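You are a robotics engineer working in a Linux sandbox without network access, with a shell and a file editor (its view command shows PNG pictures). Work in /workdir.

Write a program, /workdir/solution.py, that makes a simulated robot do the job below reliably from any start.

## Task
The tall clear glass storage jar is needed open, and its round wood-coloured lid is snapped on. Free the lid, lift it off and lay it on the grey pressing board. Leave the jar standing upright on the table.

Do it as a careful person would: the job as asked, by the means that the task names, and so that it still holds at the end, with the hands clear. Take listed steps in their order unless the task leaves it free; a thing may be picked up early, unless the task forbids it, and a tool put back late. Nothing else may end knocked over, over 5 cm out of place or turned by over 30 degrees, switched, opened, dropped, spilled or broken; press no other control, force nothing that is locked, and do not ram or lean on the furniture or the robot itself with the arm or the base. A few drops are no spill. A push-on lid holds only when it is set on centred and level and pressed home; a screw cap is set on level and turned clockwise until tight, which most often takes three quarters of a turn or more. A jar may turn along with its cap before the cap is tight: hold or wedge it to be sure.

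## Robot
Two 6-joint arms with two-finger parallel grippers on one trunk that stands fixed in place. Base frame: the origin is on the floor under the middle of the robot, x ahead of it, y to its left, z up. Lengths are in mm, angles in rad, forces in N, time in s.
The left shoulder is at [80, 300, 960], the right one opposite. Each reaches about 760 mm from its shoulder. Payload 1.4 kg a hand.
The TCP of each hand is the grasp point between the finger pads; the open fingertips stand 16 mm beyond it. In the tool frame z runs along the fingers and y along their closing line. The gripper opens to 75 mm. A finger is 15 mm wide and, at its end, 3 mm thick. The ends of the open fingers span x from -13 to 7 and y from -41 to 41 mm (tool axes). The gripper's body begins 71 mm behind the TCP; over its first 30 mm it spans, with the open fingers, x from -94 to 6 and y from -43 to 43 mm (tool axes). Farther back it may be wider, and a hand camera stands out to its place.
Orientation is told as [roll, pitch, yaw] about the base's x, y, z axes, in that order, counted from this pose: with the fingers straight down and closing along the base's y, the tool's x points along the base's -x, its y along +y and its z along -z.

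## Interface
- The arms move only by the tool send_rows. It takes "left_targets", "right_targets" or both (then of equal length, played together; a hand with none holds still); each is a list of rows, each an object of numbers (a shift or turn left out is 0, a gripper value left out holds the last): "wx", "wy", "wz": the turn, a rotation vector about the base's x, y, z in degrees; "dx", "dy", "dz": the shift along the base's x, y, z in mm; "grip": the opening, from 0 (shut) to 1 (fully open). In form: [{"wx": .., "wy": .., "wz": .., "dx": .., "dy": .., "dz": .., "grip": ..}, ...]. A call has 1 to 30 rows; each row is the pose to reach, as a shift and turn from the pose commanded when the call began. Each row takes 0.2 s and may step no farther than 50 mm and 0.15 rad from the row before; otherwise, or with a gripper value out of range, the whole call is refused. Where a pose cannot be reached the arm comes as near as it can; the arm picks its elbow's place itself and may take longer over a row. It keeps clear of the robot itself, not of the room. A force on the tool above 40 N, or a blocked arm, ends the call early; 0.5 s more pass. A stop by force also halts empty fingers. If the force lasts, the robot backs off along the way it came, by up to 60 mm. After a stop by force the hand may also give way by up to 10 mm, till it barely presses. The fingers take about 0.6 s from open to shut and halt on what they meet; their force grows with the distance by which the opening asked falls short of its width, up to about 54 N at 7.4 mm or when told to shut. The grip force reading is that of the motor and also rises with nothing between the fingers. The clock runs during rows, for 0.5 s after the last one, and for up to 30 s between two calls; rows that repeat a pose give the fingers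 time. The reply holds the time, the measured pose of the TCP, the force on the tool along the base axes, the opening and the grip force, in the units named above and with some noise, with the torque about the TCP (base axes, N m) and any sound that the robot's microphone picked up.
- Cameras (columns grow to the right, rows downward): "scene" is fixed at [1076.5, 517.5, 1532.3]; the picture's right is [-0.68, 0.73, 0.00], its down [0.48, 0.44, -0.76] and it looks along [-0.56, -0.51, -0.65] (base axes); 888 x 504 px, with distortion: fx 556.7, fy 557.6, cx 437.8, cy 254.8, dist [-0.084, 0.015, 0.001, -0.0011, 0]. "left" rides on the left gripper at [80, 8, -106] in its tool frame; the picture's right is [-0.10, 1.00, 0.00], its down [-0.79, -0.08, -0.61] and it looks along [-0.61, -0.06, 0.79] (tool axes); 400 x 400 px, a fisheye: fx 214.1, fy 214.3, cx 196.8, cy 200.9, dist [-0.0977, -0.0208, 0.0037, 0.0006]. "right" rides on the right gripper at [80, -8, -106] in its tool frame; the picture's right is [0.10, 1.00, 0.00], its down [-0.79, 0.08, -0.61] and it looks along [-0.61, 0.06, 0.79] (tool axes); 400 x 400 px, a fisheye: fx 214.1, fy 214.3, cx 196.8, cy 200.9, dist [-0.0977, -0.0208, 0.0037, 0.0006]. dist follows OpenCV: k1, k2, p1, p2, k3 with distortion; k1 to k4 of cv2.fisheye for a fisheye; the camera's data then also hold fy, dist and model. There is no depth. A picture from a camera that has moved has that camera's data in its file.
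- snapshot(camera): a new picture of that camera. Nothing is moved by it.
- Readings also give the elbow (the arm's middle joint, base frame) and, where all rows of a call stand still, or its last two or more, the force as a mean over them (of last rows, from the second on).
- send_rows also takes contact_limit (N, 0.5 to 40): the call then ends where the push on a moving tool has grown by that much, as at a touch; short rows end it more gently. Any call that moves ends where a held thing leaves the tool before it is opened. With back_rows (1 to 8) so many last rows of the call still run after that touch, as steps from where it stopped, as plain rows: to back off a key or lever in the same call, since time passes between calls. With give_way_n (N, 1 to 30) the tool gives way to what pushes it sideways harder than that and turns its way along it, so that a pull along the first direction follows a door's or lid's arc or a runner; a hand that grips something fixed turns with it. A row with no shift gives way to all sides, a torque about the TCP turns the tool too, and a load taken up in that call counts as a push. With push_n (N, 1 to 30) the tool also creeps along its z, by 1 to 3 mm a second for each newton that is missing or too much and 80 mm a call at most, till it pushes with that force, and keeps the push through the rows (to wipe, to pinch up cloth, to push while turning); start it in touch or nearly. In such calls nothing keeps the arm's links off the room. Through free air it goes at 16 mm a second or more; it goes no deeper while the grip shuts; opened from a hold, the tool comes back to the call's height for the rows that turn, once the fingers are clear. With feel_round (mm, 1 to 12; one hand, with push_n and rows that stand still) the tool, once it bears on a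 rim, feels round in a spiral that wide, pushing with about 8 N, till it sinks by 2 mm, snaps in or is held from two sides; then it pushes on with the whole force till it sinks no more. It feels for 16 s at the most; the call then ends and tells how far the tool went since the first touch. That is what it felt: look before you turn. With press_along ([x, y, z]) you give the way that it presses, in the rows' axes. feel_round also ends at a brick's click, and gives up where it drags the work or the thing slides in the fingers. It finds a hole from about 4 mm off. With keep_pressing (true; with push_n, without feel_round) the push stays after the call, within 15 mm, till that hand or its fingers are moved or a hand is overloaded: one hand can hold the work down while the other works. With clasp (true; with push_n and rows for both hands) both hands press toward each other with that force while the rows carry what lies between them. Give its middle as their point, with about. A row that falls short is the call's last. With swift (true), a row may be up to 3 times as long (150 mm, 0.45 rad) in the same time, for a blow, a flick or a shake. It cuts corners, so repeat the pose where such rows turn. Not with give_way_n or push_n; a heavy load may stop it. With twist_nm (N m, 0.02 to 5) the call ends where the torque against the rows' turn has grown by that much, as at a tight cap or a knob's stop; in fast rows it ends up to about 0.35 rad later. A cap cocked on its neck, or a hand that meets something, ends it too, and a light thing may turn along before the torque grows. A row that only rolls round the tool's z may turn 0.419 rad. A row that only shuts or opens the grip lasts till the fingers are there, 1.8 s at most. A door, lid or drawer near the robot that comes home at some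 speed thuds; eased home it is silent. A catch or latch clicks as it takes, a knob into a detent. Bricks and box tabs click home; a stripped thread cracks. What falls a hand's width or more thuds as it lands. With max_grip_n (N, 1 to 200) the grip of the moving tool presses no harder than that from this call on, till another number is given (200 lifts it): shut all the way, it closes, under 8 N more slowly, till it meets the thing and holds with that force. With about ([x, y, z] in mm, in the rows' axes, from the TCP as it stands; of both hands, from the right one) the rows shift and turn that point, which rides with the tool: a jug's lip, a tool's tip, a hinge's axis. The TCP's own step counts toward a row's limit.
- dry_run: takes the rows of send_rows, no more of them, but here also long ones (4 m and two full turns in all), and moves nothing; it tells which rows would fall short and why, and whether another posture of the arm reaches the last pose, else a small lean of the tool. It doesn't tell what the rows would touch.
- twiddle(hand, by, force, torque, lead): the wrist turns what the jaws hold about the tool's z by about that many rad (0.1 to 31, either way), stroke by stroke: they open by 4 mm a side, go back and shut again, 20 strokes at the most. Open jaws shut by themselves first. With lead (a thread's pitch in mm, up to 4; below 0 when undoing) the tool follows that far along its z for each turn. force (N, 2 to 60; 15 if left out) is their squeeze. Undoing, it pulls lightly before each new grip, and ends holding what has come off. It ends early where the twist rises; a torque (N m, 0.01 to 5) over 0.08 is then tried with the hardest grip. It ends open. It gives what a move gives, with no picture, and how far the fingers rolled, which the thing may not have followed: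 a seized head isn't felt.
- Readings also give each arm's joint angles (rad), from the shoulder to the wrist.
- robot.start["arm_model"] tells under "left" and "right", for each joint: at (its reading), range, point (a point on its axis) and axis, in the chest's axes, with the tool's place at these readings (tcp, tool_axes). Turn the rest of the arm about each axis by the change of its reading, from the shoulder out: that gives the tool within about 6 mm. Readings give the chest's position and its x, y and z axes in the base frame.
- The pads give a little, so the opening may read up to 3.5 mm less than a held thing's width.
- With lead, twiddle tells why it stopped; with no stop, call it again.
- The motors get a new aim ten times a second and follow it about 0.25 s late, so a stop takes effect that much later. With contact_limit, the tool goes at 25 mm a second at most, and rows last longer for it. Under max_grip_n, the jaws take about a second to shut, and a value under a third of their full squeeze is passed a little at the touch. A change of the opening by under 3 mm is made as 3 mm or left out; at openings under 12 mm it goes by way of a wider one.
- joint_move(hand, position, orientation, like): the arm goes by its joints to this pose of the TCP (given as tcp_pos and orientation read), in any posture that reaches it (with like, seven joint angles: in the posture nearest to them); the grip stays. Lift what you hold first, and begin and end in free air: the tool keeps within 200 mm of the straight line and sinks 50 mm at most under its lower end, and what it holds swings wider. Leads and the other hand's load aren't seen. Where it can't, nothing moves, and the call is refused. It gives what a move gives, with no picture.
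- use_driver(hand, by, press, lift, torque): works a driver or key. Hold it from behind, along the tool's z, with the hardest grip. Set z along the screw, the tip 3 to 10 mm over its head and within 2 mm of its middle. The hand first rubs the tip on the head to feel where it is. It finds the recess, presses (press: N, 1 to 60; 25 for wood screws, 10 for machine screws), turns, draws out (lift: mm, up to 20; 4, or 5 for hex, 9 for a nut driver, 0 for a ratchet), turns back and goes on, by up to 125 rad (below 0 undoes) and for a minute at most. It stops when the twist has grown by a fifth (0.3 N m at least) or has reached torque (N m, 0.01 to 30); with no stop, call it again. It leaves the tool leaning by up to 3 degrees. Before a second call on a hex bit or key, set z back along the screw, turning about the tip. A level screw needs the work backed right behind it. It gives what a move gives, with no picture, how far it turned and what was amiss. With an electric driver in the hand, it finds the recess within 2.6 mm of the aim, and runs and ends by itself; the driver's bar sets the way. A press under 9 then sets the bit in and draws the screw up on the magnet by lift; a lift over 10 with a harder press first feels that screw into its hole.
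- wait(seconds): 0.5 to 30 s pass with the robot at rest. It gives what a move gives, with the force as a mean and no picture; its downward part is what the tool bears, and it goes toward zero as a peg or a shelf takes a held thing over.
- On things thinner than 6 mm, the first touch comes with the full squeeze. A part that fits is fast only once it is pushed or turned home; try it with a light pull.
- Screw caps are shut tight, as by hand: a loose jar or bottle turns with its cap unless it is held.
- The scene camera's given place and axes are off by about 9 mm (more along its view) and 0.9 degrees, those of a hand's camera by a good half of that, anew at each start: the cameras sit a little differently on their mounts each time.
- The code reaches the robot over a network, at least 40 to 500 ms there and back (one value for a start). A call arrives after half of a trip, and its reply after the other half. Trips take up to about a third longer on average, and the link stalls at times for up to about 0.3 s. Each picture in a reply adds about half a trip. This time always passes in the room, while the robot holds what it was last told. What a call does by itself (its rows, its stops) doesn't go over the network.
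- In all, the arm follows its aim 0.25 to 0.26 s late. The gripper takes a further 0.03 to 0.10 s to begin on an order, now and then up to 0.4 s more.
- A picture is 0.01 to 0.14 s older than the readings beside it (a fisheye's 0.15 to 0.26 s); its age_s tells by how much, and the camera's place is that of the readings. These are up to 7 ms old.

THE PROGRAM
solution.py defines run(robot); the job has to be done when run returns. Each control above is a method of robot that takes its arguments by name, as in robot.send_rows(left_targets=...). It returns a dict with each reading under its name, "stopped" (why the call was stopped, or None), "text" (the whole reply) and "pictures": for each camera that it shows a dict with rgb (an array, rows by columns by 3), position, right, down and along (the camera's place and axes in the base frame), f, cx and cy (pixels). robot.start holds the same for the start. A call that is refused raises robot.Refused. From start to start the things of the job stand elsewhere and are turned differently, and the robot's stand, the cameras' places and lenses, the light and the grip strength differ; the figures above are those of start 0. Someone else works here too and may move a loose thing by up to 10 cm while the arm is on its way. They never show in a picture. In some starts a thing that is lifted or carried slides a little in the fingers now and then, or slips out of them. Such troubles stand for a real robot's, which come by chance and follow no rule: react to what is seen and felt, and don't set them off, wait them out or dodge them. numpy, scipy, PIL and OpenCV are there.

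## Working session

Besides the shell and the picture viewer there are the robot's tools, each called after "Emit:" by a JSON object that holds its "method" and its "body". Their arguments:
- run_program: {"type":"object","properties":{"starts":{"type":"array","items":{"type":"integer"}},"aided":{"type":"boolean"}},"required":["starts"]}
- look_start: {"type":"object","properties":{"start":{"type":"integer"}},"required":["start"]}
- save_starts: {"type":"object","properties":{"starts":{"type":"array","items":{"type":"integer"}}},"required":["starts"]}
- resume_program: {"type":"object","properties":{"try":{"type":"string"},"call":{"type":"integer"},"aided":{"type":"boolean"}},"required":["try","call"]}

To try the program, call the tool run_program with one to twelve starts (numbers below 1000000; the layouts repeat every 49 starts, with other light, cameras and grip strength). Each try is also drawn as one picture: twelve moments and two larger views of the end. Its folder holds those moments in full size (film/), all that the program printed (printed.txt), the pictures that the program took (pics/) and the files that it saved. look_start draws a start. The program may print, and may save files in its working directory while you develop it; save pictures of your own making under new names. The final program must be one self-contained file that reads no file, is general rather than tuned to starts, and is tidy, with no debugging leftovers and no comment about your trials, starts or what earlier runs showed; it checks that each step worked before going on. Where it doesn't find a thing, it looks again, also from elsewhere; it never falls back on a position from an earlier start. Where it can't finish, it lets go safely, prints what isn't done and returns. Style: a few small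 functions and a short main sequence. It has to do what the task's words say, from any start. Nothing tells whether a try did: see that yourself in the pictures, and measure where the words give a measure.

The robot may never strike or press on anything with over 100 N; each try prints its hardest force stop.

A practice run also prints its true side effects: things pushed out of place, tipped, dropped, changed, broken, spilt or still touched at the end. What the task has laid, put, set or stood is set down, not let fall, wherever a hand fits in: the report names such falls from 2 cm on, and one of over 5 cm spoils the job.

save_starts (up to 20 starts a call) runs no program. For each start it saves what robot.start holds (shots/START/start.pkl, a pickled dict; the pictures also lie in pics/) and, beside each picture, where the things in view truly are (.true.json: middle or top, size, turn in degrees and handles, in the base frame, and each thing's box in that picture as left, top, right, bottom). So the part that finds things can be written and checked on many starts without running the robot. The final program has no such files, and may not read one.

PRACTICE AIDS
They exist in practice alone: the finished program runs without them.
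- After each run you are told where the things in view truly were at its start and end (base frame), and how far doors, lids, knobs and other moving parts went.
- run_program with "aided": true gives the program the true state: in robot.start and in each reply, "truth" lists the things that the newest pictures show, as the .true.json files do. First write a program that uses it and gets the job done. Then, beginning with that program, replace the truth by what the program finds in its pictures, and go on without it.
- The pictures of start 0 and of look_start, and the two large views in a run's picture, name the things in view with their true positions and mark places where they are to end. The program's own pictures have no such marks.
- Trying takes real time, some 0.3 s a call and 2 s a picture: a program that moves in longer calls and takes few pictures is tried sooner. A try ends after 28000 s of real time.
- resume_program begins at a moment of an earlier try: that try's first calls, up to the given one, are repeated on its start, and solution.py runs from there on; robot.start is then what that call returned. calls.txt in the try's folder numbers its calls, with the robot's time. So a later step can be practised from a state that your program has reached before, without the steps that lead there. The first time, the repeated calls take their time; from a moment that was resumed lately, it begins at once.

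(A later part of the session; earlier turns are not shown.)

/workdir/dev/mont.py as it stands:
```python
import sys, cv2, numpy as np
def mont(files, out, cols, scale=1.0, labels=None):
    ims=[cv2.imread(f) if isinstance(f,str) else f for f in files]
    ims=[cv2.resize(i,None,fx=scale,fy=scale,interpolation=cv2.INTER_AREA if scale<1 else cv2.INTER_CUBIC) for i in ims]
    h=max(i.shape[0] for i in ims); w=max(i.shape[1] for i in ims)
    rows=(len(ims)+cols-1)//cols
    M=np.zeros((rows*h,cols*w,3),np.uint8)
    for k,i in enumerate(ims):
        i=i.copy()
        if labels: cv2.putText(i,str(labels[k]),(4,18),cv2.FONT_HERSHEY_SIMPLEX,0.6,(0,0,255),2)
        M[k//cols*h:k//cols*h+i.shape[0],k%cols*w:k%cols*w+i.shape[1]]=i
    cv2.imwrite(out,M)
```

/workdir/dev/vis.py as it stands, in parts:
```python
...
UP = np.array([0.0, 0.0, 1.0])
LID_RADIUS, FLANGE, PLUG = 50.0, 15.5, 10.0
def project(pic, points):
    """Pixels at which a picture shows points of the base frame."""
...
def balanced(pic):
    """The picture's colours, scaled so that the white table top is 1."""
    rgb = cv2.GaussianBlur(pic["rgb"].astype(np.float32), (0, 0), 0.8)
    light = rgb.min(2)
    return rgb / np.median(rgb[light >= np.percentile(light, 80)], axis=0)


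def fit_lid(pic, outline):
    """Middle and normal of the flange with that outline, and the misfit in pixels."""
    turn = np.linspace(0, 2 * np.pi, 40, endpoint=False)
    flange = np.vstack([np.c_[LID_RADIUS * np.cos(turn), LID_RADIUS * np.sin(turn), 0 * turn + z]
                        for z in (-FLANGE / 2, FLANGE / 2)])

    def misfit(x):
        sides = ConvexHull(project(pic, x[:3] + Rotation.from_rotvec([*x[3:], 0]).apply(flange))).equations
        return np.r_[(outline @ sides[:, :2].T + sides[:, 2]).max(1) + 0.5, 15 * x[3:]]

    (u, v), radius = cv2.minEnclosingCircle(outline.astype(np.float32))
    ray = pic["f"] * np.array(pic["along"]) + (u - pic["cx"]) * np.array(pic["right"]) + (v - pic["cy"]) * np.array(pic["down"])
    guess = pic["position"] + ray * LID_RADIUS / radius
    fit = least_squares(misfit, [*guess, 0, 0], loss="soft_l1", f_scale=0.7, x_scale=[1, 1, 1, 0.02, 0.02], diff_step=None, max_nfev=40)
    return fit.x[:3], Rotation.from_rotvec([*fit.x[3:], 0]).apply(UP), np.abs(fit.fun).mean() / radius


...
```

View /workdir/dev/m0.png

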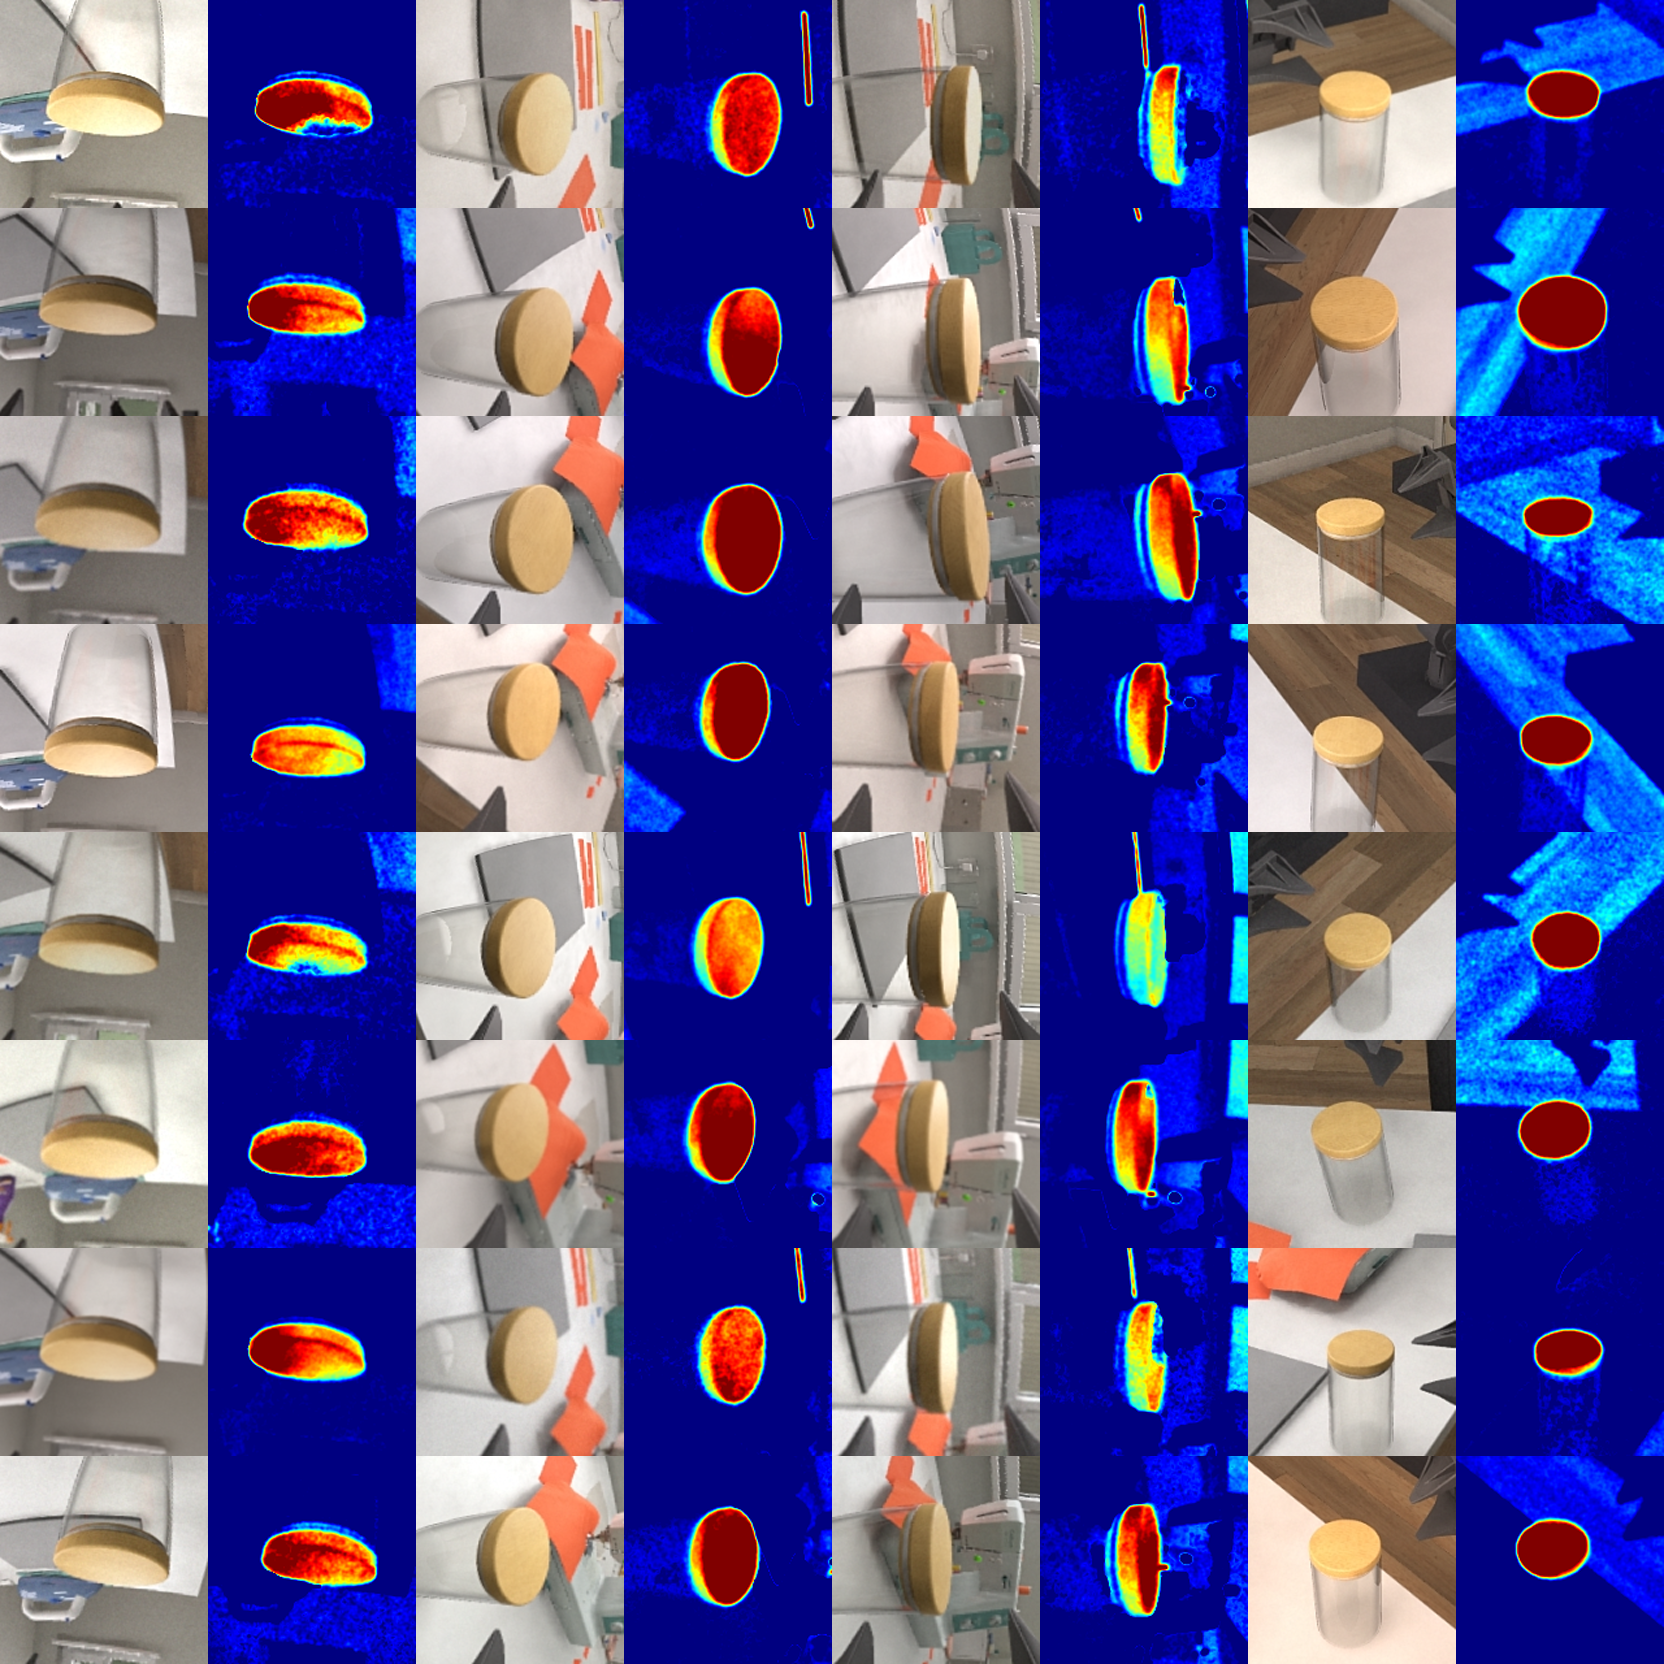

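```bash
cd /workdir; python3 - <<'E'
s=open('dev/vis.py').read()
a=s.index('def fit_lid'); 
s=s[:a]+'''def outside(pixels, shape):
    """How far each pixel lies outside the convex hull of a shape."""
    sides = ConvexHull(shape).equations
    return (pixels @ sides[:, :2].T + sides[:, 2]).max(1)


def fit_lid(pic, outline):
    """Middle and normal of the flange with that outline, and the misfit in pixels."""
    turn = np.linspace(0, 2 * np.pi, 40, endpoint=False)
    flange = np.vstack([np.c_[LID_RADIUS * np.cos(turn), LID_RADIUS * np.sin(turn), 0 * turn + z]
                        for z in (-FLANGE / 2, FLANGE / 2)])
    edge = outline[outside(outline, outline) > -2]

    def misfit(x):
        shape = project(pic, x[:3] + Rotation.from_rotvec([*x[3:], 0]).apply(flange))
        return np.r_[outside(edge, shape) + 0.5, 15 * x[3:]]

    (u, v), radius = cv2.minEnclosingCircle(outline.astype(np.float32))
    ray = pic["f"] * np.array(pic["along"]) + (u - pic["cx"]) * np.array(pic["right"]) + (v - pic["cy"]) * np.array(pic["down"])
    guess = pic["position"] + ray * LID_RADIUS / radius
    fit = least_squares(misfit, [*guess, 0, 0], loss="soft_l1", f_scale=0.7, x_scale=[1, 1, 1, 0.02, 0.02], diff_step=None, max_nfev=40)
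    return fit.x[:3], Rotation.from_rotvec([*fit.x[3:], 0]).apply(UP), float(np.abs(fit.fun).mean() / radius)


def lids_in(pic):
    r, g, b = balanced(pic).transpose(2, 0, 1)
    wood = np.minimum(g - b - 0.6 * (r - g), 3 * (r - g) + 0.5 * (g - b)) > np.minimum(0.095 * (r + 0.1), 0.075)
    wood = cv2.morphologyEx(wood.astype(np.uint8), cv2.MORPH_OPEN, np.ones((5, 5)))
    outlines = cv2.findContours(wood, cv2.RETR_EXTERNAL, cv2.CHAIN_APPROX_NONE)[0]
    return [(*fit_lid(pic, o[:, 0].astype(float)),o) for o in outlines if cv2.contourArea(o) > 300]
'''
open('dev/vis.py','w').write(s)
E
python3 /tmp/v.py | grep -v " s " | cut -c1-100
cat > /tmp/v3.py <<'E'
import sys; sys.path.insert(0,'dev')
import glob,pickle,json,time
from vis import *
np.set_printoptions(precision=0,suppress=True,linewidth=170)
for i in range(49):
    d=pickle.load(open(f'shots/{i}/start.pkl','rb')); p=d['pictures']['scene']
    t={x['name']:x for x in json.load(open(f'shots/{i}/pics/000_scene.true.json'))['things']}
    T=np.array(t['lid']['centre'])+[0,0,4.75]
    L=sorted(lids_in(p),key=lambda l:np.linalg.norm(l[0]-T))
    c=L[0][0]; o=np.array(p['position']); c2=o+(c-o)*(T[2]-o[2])/(c[2]-o[2])
    print(i,c-T,c2-T,np.degrees(L[0][1][:2]),round(L[0][2],3),d['left_gripper_width'],d['right_gripper_width'],[(str(l[0]),round(l[2],3)) for l in L[1:] if l[2]<.05])
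E
python3 /tmp/v3.py
```

```text
5 0 l 0.03 [('[ 15.2 -16.4  14.2]', '[-5.7  0.8]', 0.007)]
5 1 r 0.03 [('[ 0.7  3.4 -0.5]', '[-0.5  0.1]', 0.01)]
5 3 l 0.03 [('[  5.  -19.7  13.3]', '[-5.  -3.1]', 0.012)]
5 4 r 0.02 [('[-3.   0.8  2.1]', '[-0.7 -2.3]', 0.008)]
5 5 l 0.02 [('[  9.6 -21.3  10.6]', '[-1.5  0.4]', 0.007)]
5 6 l 0.03 [('[  6.  -18.5  13.6]', '[0.2 0. ]', 0.015)]
18 0 l 0.03 [('[12.  -4.8 20. ]', '[-6.1  1.3]', 0.007)]
18 1 r 0.02 [('[ 7.7  3.4 -7.4]', '[-0.9  0.5]', 0.009)]
18 3 l 0.03 [('[ 1.  -4.4 21.2]', '[-5.2  0.3]', 0.01)]
18 4 r 0.02 [('[ 8.5 11.3 -2.7]', '[0.1 0.3]', 0.01)]
18 5 l 0.03 [('[-12.2 -23.5  17.7]', '[-0.1  3.4]', 0.009)]
18 6 l 0.02 [('[-15.9 -15.2  17.9]', '[-1.3  3.9]', 0.01)]
21 0 l 0.02 [('[-7.9 -8.2 23.4]', '[-0.4  3.5]', 0.007)]
21 1 r 0.03 [('[ 3.9 -9.2  1.4]', '[-1.9  1.2]', 0.01)]
21 3 l 0.02 [('[ -3.6 -14.5  21.7]', '[ 0.8 -0.3]', 0.009)]
21 4 r 0.02 [('[ -0.5 -12.6   8.2]', '[-2.  -5.8]', 0.013)]
21 5 l 0.03 [('[-12.9  -9.   19.3]', '[-0.8  6.1]', 0.008)]
21 6 l 0.02 [('[-12.8  -1.8  22.8]', '[-1.7  8.6]', 0.008)]
40 0 l 0.03 [('[ 13.2  -2.1 -13.9]', '[-1.6 -2.5]', 0.006)]
40 1 r 0.03 [('[ 8.6 18.7 13.5]', '[-2.8 -0.4]', 0.009)]
40 3 l 0.02 [('[ 12.5  -8.9 -12.7]', '[-1.8 -1.1]', 0.009)]
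40 4 r 0.02 [('[ 5.9 24.9 15.8]', '[-1.   1.8]', 0.011)]
40 5 l 0.03 [('[21.5  3.4 -2.4]', '[-2.2 -3.5]', 0.009)]
40 6 l 0.03 [('[20.9 -5.  -3.8]', '[-2.5 -2.7]', 0.009)]
35 0 l 0.03 [('[  6.4 -12.6   7. ]', '[-3.1  0.9]', 0.006)]
35 1 r 0.03 [('[6.2 4.  7.4]', '[-0.7 -0.1]', 0.01)]
35 3 l 0.02 [('[  1.1 -13.9   8.3]', '[-3.4  3.5]', 0.009)]
35 4 r 0.02 [('[ 6.7  5.1 12.4]', '[-1.  -4.2]', 0.018)]
35 5 l 0.02 [('[  7.8 -13.9  -8.2]', '[ 1.2 -0.3]', 0.008)]
35 6 l 0.02 [('[ 13.7 -14.9  -5.5]', '[1.3 0.9]', 0.016)]
46 0 l 0.03 [('[  6.8   2.  -17.9]', '[ 1.1 -0.7]', 0.007)]
46 1 r 0.03 [('[6.2 6.8 0.7]', '[-3.3  0.2]', 0.01)]
46 3 l 0.03 [('[  4.6   2.  -15. ]', '[-0.3 -0.6]', 0.007)]
46 4 r 0.02 [('[1.4 8.1 3.1]', '[-2.8 -2.4]', 0.012)]
46 5 l 0.03 [('[ 10.2   9.2 -11.8]', '[ 2.7 -4.6]', 0.012)]
46 6 l 0.03 [('[ 12.    1.1 -12. ]', '[ 0.8 -3.2]', 0.018)]
12 0 l 0.03 [('[  8.6 -12.5  -1.7]', '[-0.1  0.4]', 0.008)]
12 1 r 0.02 [('[ 6.5 -0.1 -2.3]', '[ 1.3 -0.1]', 0.01)]
12 3 l 0.02 [('[ 3.7 -6.1 -0.5]', '[ 0.  -0.3]', 0.021)]
12 4 r 0.02 [('[ 6.3 -2.3  1.2]', '[ 0.8 -4. ]', 0.01)]
12 5 l 0.03 [('[15.7 -8.4 -9.6]', '[ 1.  -1.6]', 0.009)]
12 6 l 0.02 [('[ 20.  -13.7  -6.3]', '[-0.5 -0.9]', 0.014)]
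17 0 l 0.03 [('[ 1.2  1.8 -5.9]', '[ 1.5 -0.4]', 0.007)]
17 1 r 0.03 [('[-3.8  7.  -7.7]', '[2.3 0.4]', 0.009)]
17 3 l 0.02 [('[ 2.5 -1.4 -4.4]', '[1.2 1.9]', 0.006)]
17 4 r 0.02 [('[-2.3  6.7 -3.4]', '[ 2.  -2.3]', 0.007)]
17 5 l 0.03 [('[  9.6  -1.7 -12.5]', '[1.7 0.5]', 0.012)]
17 6 l 0.02 [('[ 12.5  -8.1 -10.2]', '[-0.   0.5]', 0.013)]
0 [ 5. 13. 28.] [-24. -18.   0.] [0. 1.] 0.009 75.0 75.0 []
1 [57. -8. 38.] [ 9. -4.  0.] [-2.  0.] 0.01 74.9 74.9 []
2 [ -9. -10.  27.] [-39.  20.   0.] [ 1. -1.] 0.011 75.0 75.0 [('[1046. -203. 1145.]', 0.019)]
3 [30.  5. 25.] [8. 8. 0.] [0. 0.] 0.013 74.9 74.9 []
4 [11. 46. 12.] [ 2. 26.  0.] [-0.  0.] 0.013 75.0 75.0 [('[ 870.  -65. 1252.]', 0.017), ('[ 943.  459. 1054.]', 0.024)]
5 [16. -8. 27.] [-19.  13.   0.] [ 1. -0.] 0.01 75.0 75.0 []
6 [27. 19. 12.] [14. 14.  0.] [-1. -0.] 0.014 75.0 75.0 []
7 [26. 12. 18.] [12.  5.  0.] [-2.  1.] 0.012 74.9 74.9 []
8 [36.  8. 27.] [ 3. 11.  0.] [-1. -0.] 0.011 75.0 75.0 []
9 [  7. -21.   7.] [ -0. -19.   0.] [0. 0.] 0.013 75.1 75.1 []
10 [-8. -2. -9.] [-11.   5.   0.] [ 1. -0.] 0.007 75.0 75.0 []
11 [29. -8. 19.] [ 6. -6.  0.] [-1.  2.] 0.01 75.0 75.0 []
12 [-8. -9. -7.] [-13.  -0.   0.] [0. 0.] 0.009 75.1 75.1 [('[ 368.   53. 1401.]', 0.049), ('[1221.  286. 1204.]', 0.025)]
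13 [32.  4. 20.] [7. 2. 0.] [-1.  2.] 0.012 74.9 74.9 []
14 [36. 21. 21.] [ 7. 11.  0.] [-1.  1.] 0.011 74.9 74.9 []
15 [47. 14. 24.] [7. 5. 0.] [0. 0.] 0.011 74.9 74.9 []
16 [34.  9. 12.] [11. 11.  0.] [0. 0.] 0.013 74.9 74.9 []
17 [ 7. -8. 19.] [ -5. -23.   0.] [ 1. -2.] 0.011 75.1 75.1 []
18 [ 4. -6.  7.] [ 2. -0.  0.] [3. 2.] 0.009 75.0 75.0 [('[ 804. -217. 1266.]', 0.034)]
19 [31. -3.  9.] [17. -5.  0.] [-1.  1.] 0.011 75.0 75.0 []
20 [20.  2. 22.] [-1.  7.  0.] [-1.  0.] 0.01 74.9 74.9 [('[1120. 1866. -583.]', 0.024)]
21 [21. 22. 17.] [-2. -8.  0.] [0. 1.] 0.014 75.0 75.0 []
22 [27.  4. -1.] [28.  5.  0.] [-1. -0.] 0.009 75.0 75.0 []
23 [-2.  2. 12.] [-16. -11.   0.] [ 1. -0.] 0.011 75.0 75.0 []
24 [35. -6. 29.] [-4. 22.  0.] [0. 0.] 0.01 75.0 75.0 []
25 [31.  0. 16.] [11. -3.  0.] [0. 1.] 0.013 75.1 75.1 []
26 [28. 20. 16.] [11. 20.  0.] [-0.  1.] 0.012 74.9 74.9 []
27 [  9.  33. -23.] [7. 9. 0.] [1. 1.] 0.008 75.0 75.0 [('[ 702. -267. 1208.]', 0.048)]
28 [19. 15. 34.] [-49.  -0.   0.] [0. 1.] 0.01 74.9 74.9 []
29 [24. -8. 35.] [-43. -20.   0.] [1. 0.] 0.012 75.0 75.0 []
30 [ 6. 15.  2.] [ 4. 12.  0.] [-0.  1.] 0.012 75.0 75.0 []
31 [ 25. -22.  20.] [ -0. -11.   0.] [-0.  1.] 0.01 75.0 75.0 [('[1104.   29.  966.]', 0.03)]
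32 [33. 21. 14.] [14. 19.  0.] [-1. -0.] 0.013 75.1 75.1 []
33 [17. -3. 28.] [-20. -13.   0.] [1. 2.] 0.011 75.0 75.0 []
34 [38. -7. 27.] [ 5. -9.  0.] [-1.  2.] 0.01 74.9 74.9 []
35 [ 18. -11.  13.] [11. -2. -0.] [-1. -1.] 0.014 75.1 75.1 [('[ 993. -159. 1296.]', 0.034)]
36 [24. -4. 12.] [ 7. -9.  0.] [-1.  0.] 0.011 75.1 75.1 []
37 [35. 16. 18.] [10.  2.  0.] [-0.  1.] 0.013 75.0 75.0 []
38 [-16.   1.  19.] [-20.  13.   0.] [3. 1.] 0.007 75.1 75.1 [('[ 780. -229. 1272.]', 0.048)]
39 [20. -4. 15.] [3. 8. 0.] [ 1. -1.] 0.011 75.0 75.0 []
40 [ 10.   7. -14.] [19. 24.  0.] [-0.  0.] 0.011 74.9 74.9 [('[ 942.  283. 1039.]', 0.015)]
41 [33. 25. 46.] [-12.   7.   0.] [ 1. -1.] 0.014 75.0 75.0 []
42 [4. 6. 8.] [ 1. -0.  0.] [ 3. -3.] 0.014 75.0 75.0 [('[ 873.  334. 1243.]', 0.018)]
43 [14. -7. 17.] [-15. -17.   0.] [0. 2.] 0.016 74.9 74.9 []
44 [10. 13. 28.] [-16.  -8.   0.] [1. 1.] 0.012 75.1 75.1 []
45 [47. 13. 24.] [ 3. -3.  0.] [-1.  1.] 0.011 75.0 75.0 []
46 [-7. -6. 22.] [-28. -14.   0.] [ 4. -1.] 0.011 75.1 75.1 []
47 [42. 21. 43.] [-5.  1.  0.] [1. 1.] 0.012 75.0 75.0 []
48 [36. 13. -2.] [39. 13.  0.] [-2. -0.] 0.011 74.9 74.9 []
```

View /workdir/dev/m0.png

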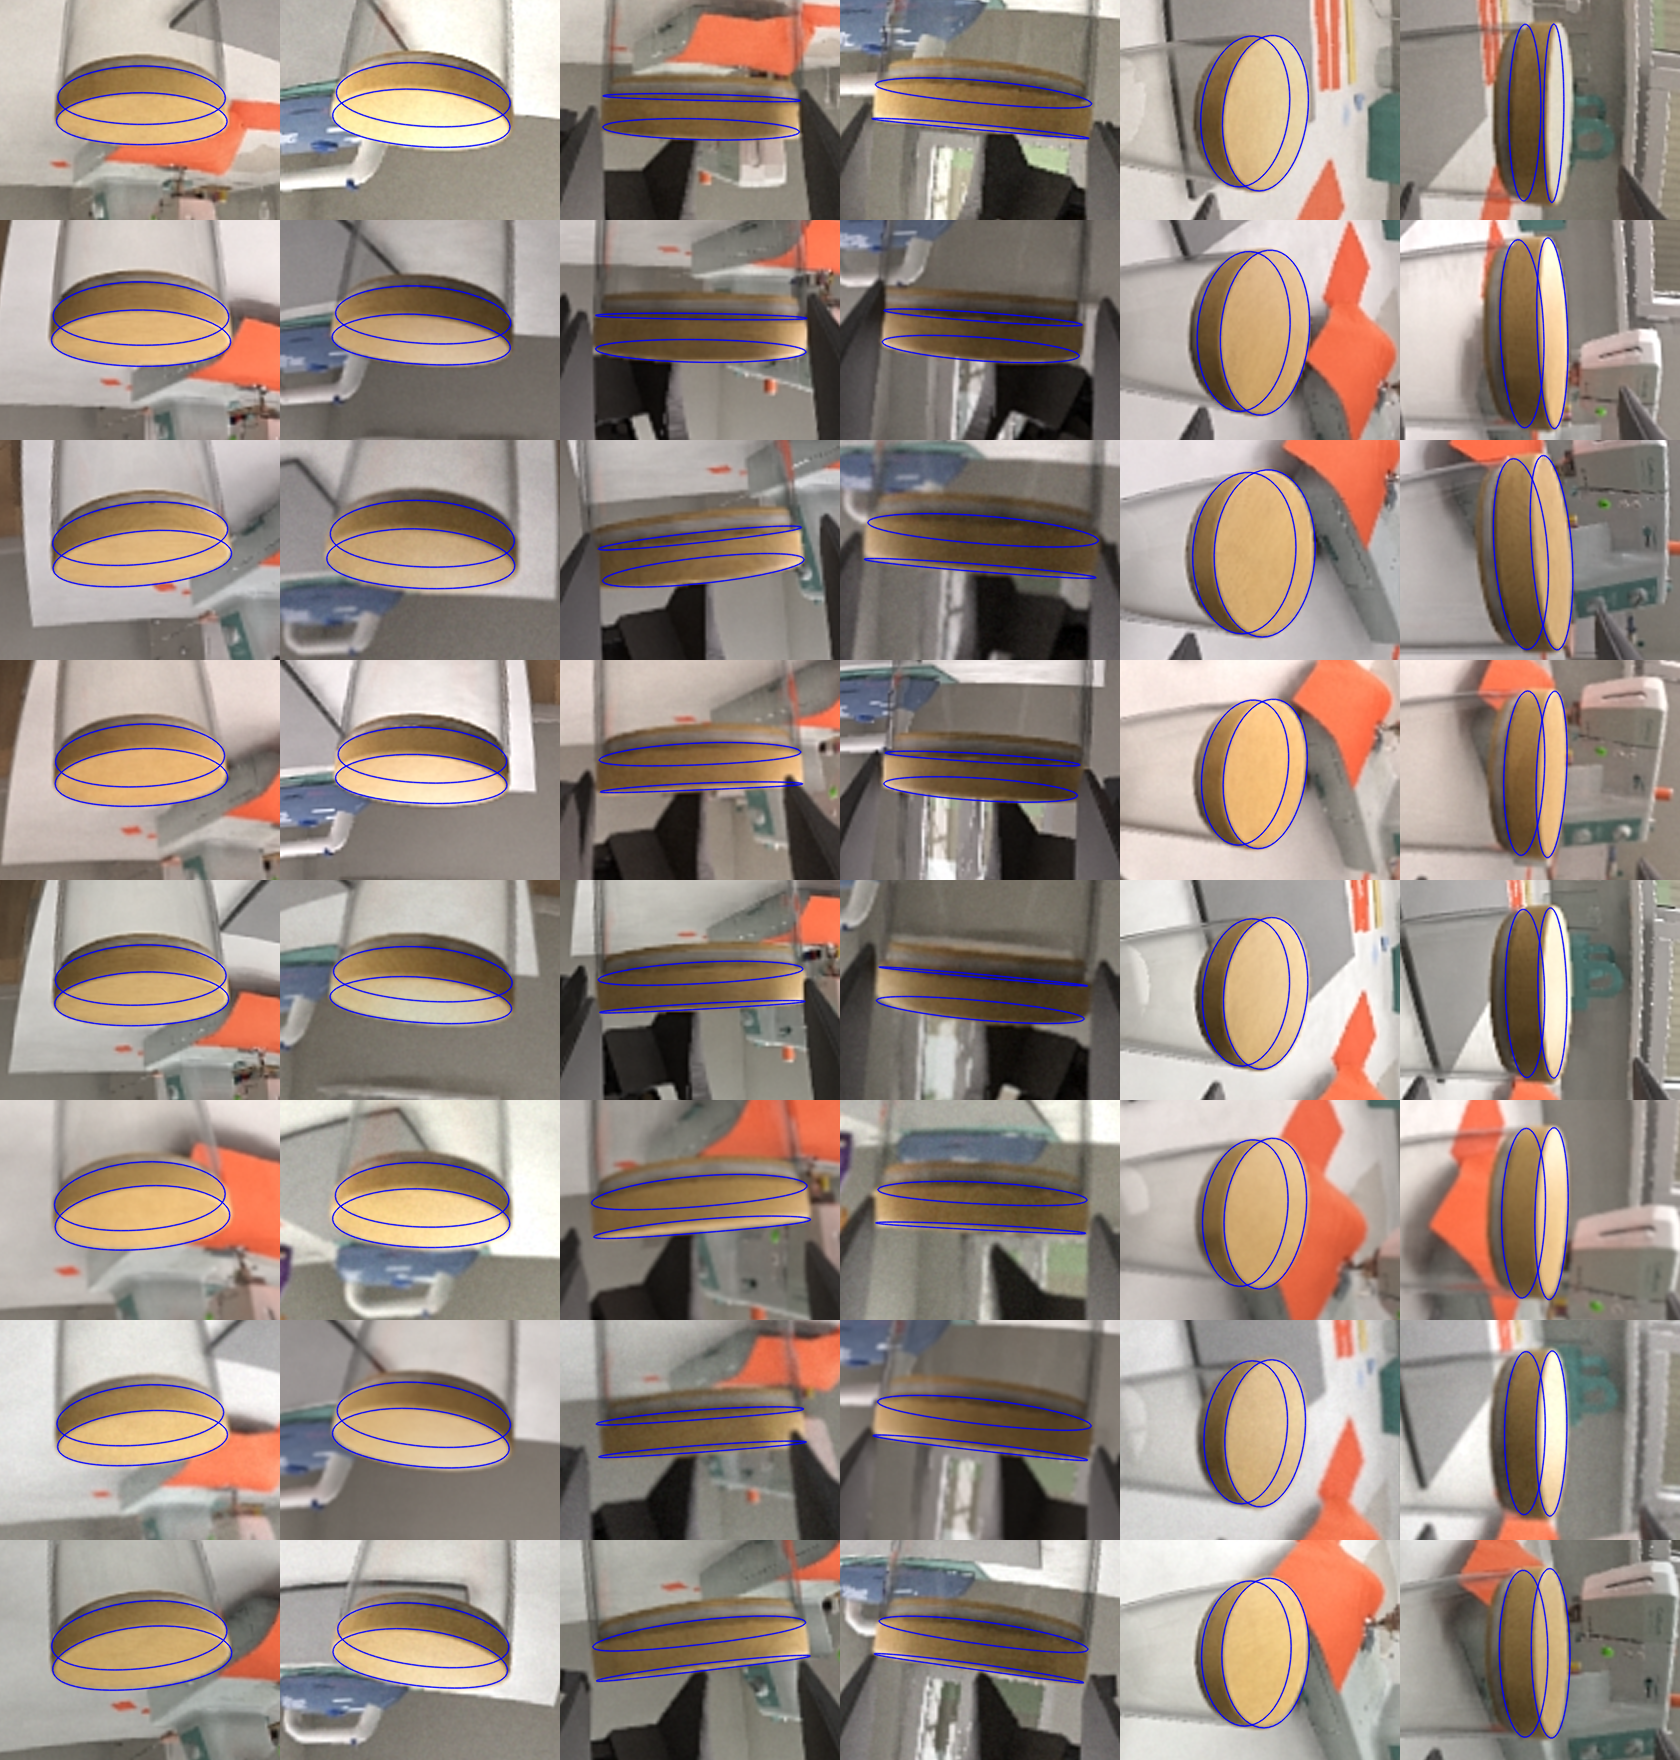

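```bash
cd /workdir; cat > /tmp/v4.py <<'E'
import sys; sys.path.insert(0,'dev')
from mont import mont
import glob,pickle,json,time
from vis import *
np.set_printoptions(precision=1,suppress=True,linewidth=170)
R0=np.diag([-1.,1,-1])
def tips_px(grey,uv):
    got=[]
    for u,v in uv.round().astype(int):
        w=grey[v-22:v+30,u-22:u+23]
        dark=w<(np.percentile(w[-10:],10)+np.median(w[:10]))/2
        lab=cv2.connectedComponents(dark.astype(np.uint8))[1]
        r,c=np.nonzero(lab==np.bincount(lab[-1][dark[-1]]).argmax())
        got.append([c[r<=r.min()+1].mean()+u-22,r.min()+v-22])
    return np.array(got)
ims=[]
for s in (5,18,21,40,35,46,12,17):
    log=pickle.load(open(f'runs/007_start{s}/log.pkl','rb')); d=log[0]
    for h in ('left','right'):
        pics=[r['pictures'][h] for r in log if h in (r.get('pictures') or {})]
        R=Rotation.from_euler('xyz',d[h+'_orientation']).as_matrix()@R0; p=np.array(d[h+'_tcp_pos'])
        T=np.array([[6.5,-39.5,14.6],[6.5,39.5,14.6]]); q=pics[0]
        uv=project(q,p+T@R.T); o=[]
        for sel in (pics[:1],pics[:2],pics):
            g=np.max([balanced(x).max(2) for x in sel],0)
            got=tips_px(g,uv)
            f=least_squares(lambda x:(project(q,p+(T+x)@R.T)-got).ravel(),np.zeros(3)); o.append(f.x)
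            im=cv2.cvtColor(cv2.resize(np.clip(g[155:225,115:285]*200,0,255).astype(np.uint8),None,fx=1.6,fy=1.6,interpolation=cv2.INTER_CUBIC),cv2.COLOR_GRAY2BGR)
            for a in got: cv2.circle(im,tuple(((a-[115,155])*1.6+.3).round().astype(int)),2,(0,0,255),-1)
            ims.append(im)
        print(s,h,*o)
mont(ims,'dev/m0.png',6)
E
python3 /tmp/v4.py
```

```text
5 left [-9.3  2.7  8.7] [-9.3  2.7  8.8] [-9.3  2.5  8.7]
5 right [2.6 1.2 0.7] [2.3 1.2 1.1] [2.3 1.2 1.1]
18 left [-5.   4.7 -4.1] [-4.7  4.6 -4.4] [-4.2  4.6 -3.9]
18 right [ 0.  -5.7  3.3] [ 0.  -5.7  3.3] [-0.3 -5.5  3.8]
21 left [ 0.4 -1.8 -5.8] [ 0.6 -1.8 -5.5] [ 0.9 -1.6 -6. ]
21 right [  3.6  -4.  -11.1] [  3.8  -4.2 -10.8] [  3.8  -4.2 -10.8]
40 left [0.4 0.9 7.3] [0.3 0.8 7.5] [0.3 0.8 7.5]
40 right [-11.9   0.6  11.1] [-12.    0.7  11.3] [-12.    0.7  11.3]
35 left [-5.6 -2.6  6.8] [-5.7 -2.6  6.9] [-5.1 -2.5  5.9]
35 right [-3.5 -4.8 -4.4] [-3.8 -4.6 -3.9] [-3.8 -4.6 -3.9]
46 left [ 2.6  1.  -1.1] [ 2.7  0.8 -0.6] [ 2.4  0.6 -0.1]
46 right [ 1.2 -0.9  1.8] [ 1.1 -0.7  1.9] [ 1.1 -0.7  1.9]
12 left [-8.3  0.6  5. ] [-7.9  0.7  5.6] [-7.6  0.7  5.7]
12 right [-1.6 -7.  -2.4] [-1.3 -6.8 -1.4] [-1.3 -6.8 -1.4]
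17 left [-2.1 -1.   1.7] [-2.1 -1.1  2.4] [-2.3 -1.3  2.6]
17 right [-2.8  3.   4.3] [-3.   3.1  4.6] [-3.   3.1  4.6]
```

View /workdir/dev/m0.png

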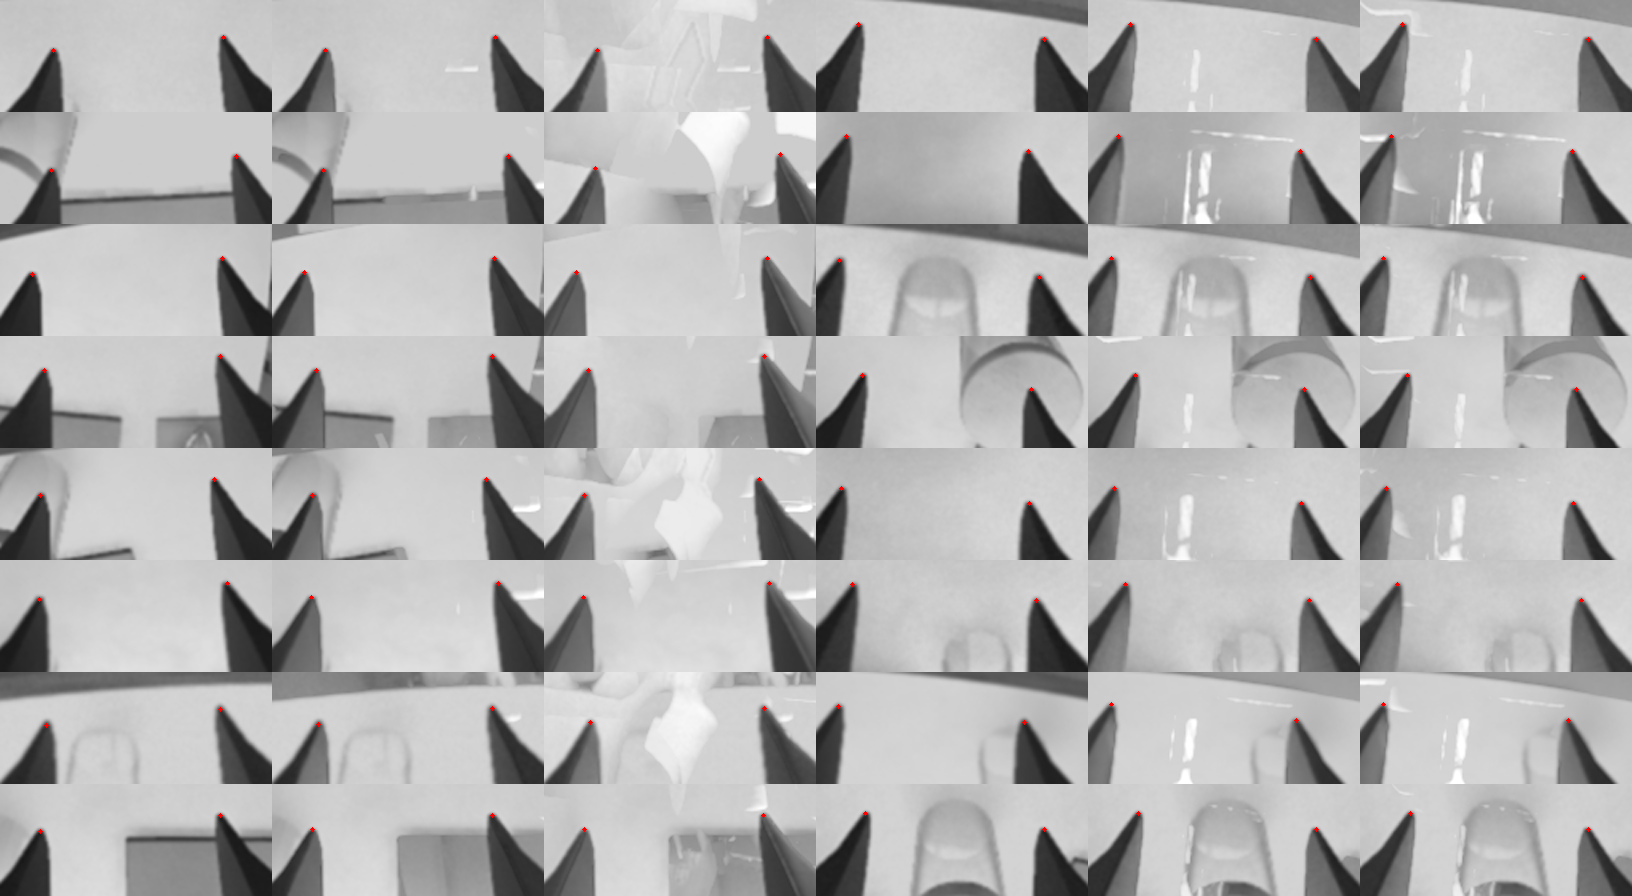

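```bash
cd /workdir; cat > /tmp/v5.py <<'E'
import sys; sys.path.insert(0,'dev')
exec(open('/tmp/v4.py').read().split('ims=[]')[0])
ims=[];out=[]
for s in range(49):
    d=pickle.load(open(f'shots/{s}/start.pkl','rb'))
    for h in ('left','right'):
        q=d['pictures'][h]
        R=Rotation.from_euler('xyz',d[h+'_orientation']).as_matrix()@R0; p=np.array(d[h+'_tcp_pos'])
        T=np.array([[6.5,-39.5,14.6],[6.5,39.5,14.6]])
        uv=project(q,p+T@R.T)
        g=balanced(q).max(2); got=tips_px(g,uv)
        f=least_squares(lambda x:(project(q,p+(T+x)@R.T)-got).ravel(),np.zeros(3))
        A=np.array([q['right'],q['down'],q['along']])@R
        out.append(np.r_[A@f.x,np.abs(f.fun).max()])
        im=cv2.cvtColor(np.clip(g[155:225,115:285]*200,0,255).astype(np.uint8),cv2.COLOR_GRAY2BGR)
        for a in got: cv2.circle(im,tuple(((a-[115,155])).round().astype(int)),2,(0,0,255),-1)
        ims.append(im)
out=np.array(out); print(out.mean(0),out.std(0),np.abs(out).max(0), np.sort(out[:,3])[-8:])
mont(ims,'dev/m0.png',9)
E
python3 /tmp/v5.py
cat > /tmp/v6.py <<'E'
import sys; sys.path.insert(0,'dev')
from mont import mont
import glob,pickle,json,time
from vis import *
ims=[]
xs,ys=np.meshgrid(np.arange(350,1100,5.),np.arange(-250,550,5.),indexing='ij')
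for i in range(49):
    d=pickle.load(open(f'shots/{i}/start.pkl','rb')); p=d['pictures']['scene']
    t={x['name']:x for x in json.load(open(f'shots/{i}/pics/000_scene.true.json'))['things']}
    uv=project(p,np.c_[xs.ravel(),ys.ravel(),0*xs.ravel()+761]).astype(np.float32).reshape(*xs.shape,2)
    top=cv2.remap(balanced(p),uv,None,cv2.INTER_LINEAR)
    grey=(np.abs(top.mean(2)-0.66)<0.12)&(np.ptp(top,axis=2)<0.07)
    grey=cv2.morphologyEx(grey.astype(np.uint8),cv2.MORPH_OPEN,np.ones((11,11)))
    n,lab,st,_=cv2.connectedComponentsWithStats(grey); m=(lab==1+st[1:,4].argmax())
    im=np.clip(top[...,::-1]*220,0,255).astype(np.uint8).copy(); im[m,1]=200
    b=t['pressing board']; a=np.radians(b['yaw']); e=np.array([[np.cos(a),np.sin(a)],[-np.sin(a),np.cos(a)]])
    c=np.array(b['top'][:2])+np.array([[1,1],[1,-1],[-1,-1],[-1,1]])*np.array(b['size'])/2@e
    cv2.polylines(im,[((c-[350,-250])/5)[:,::-1].round().astype(np.int32)],True,(0,0,255))
    j=(np.array(t['lid']['centre'][:2])-[350,-250])/5; cv2.circle(im,(int(j[1]),int(j[0])),10,(255,0,0))
    ims.append(cv2.resize(im[::-1,::-1],None,fx=1.3,fy=1.3))
mont(ims,'dev/m1.png',8,1,list(range(49)))
E
python3 /tmp/v6.py
```

```text
[-0.4  0.9  0.2  0.4] [3.3 3.4 7.1 0.7] [ 9.1 10.4 22.6  7.3] [0.8 0.8 0.9 0.9 1.1 1.2 1.3 7.3]
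```

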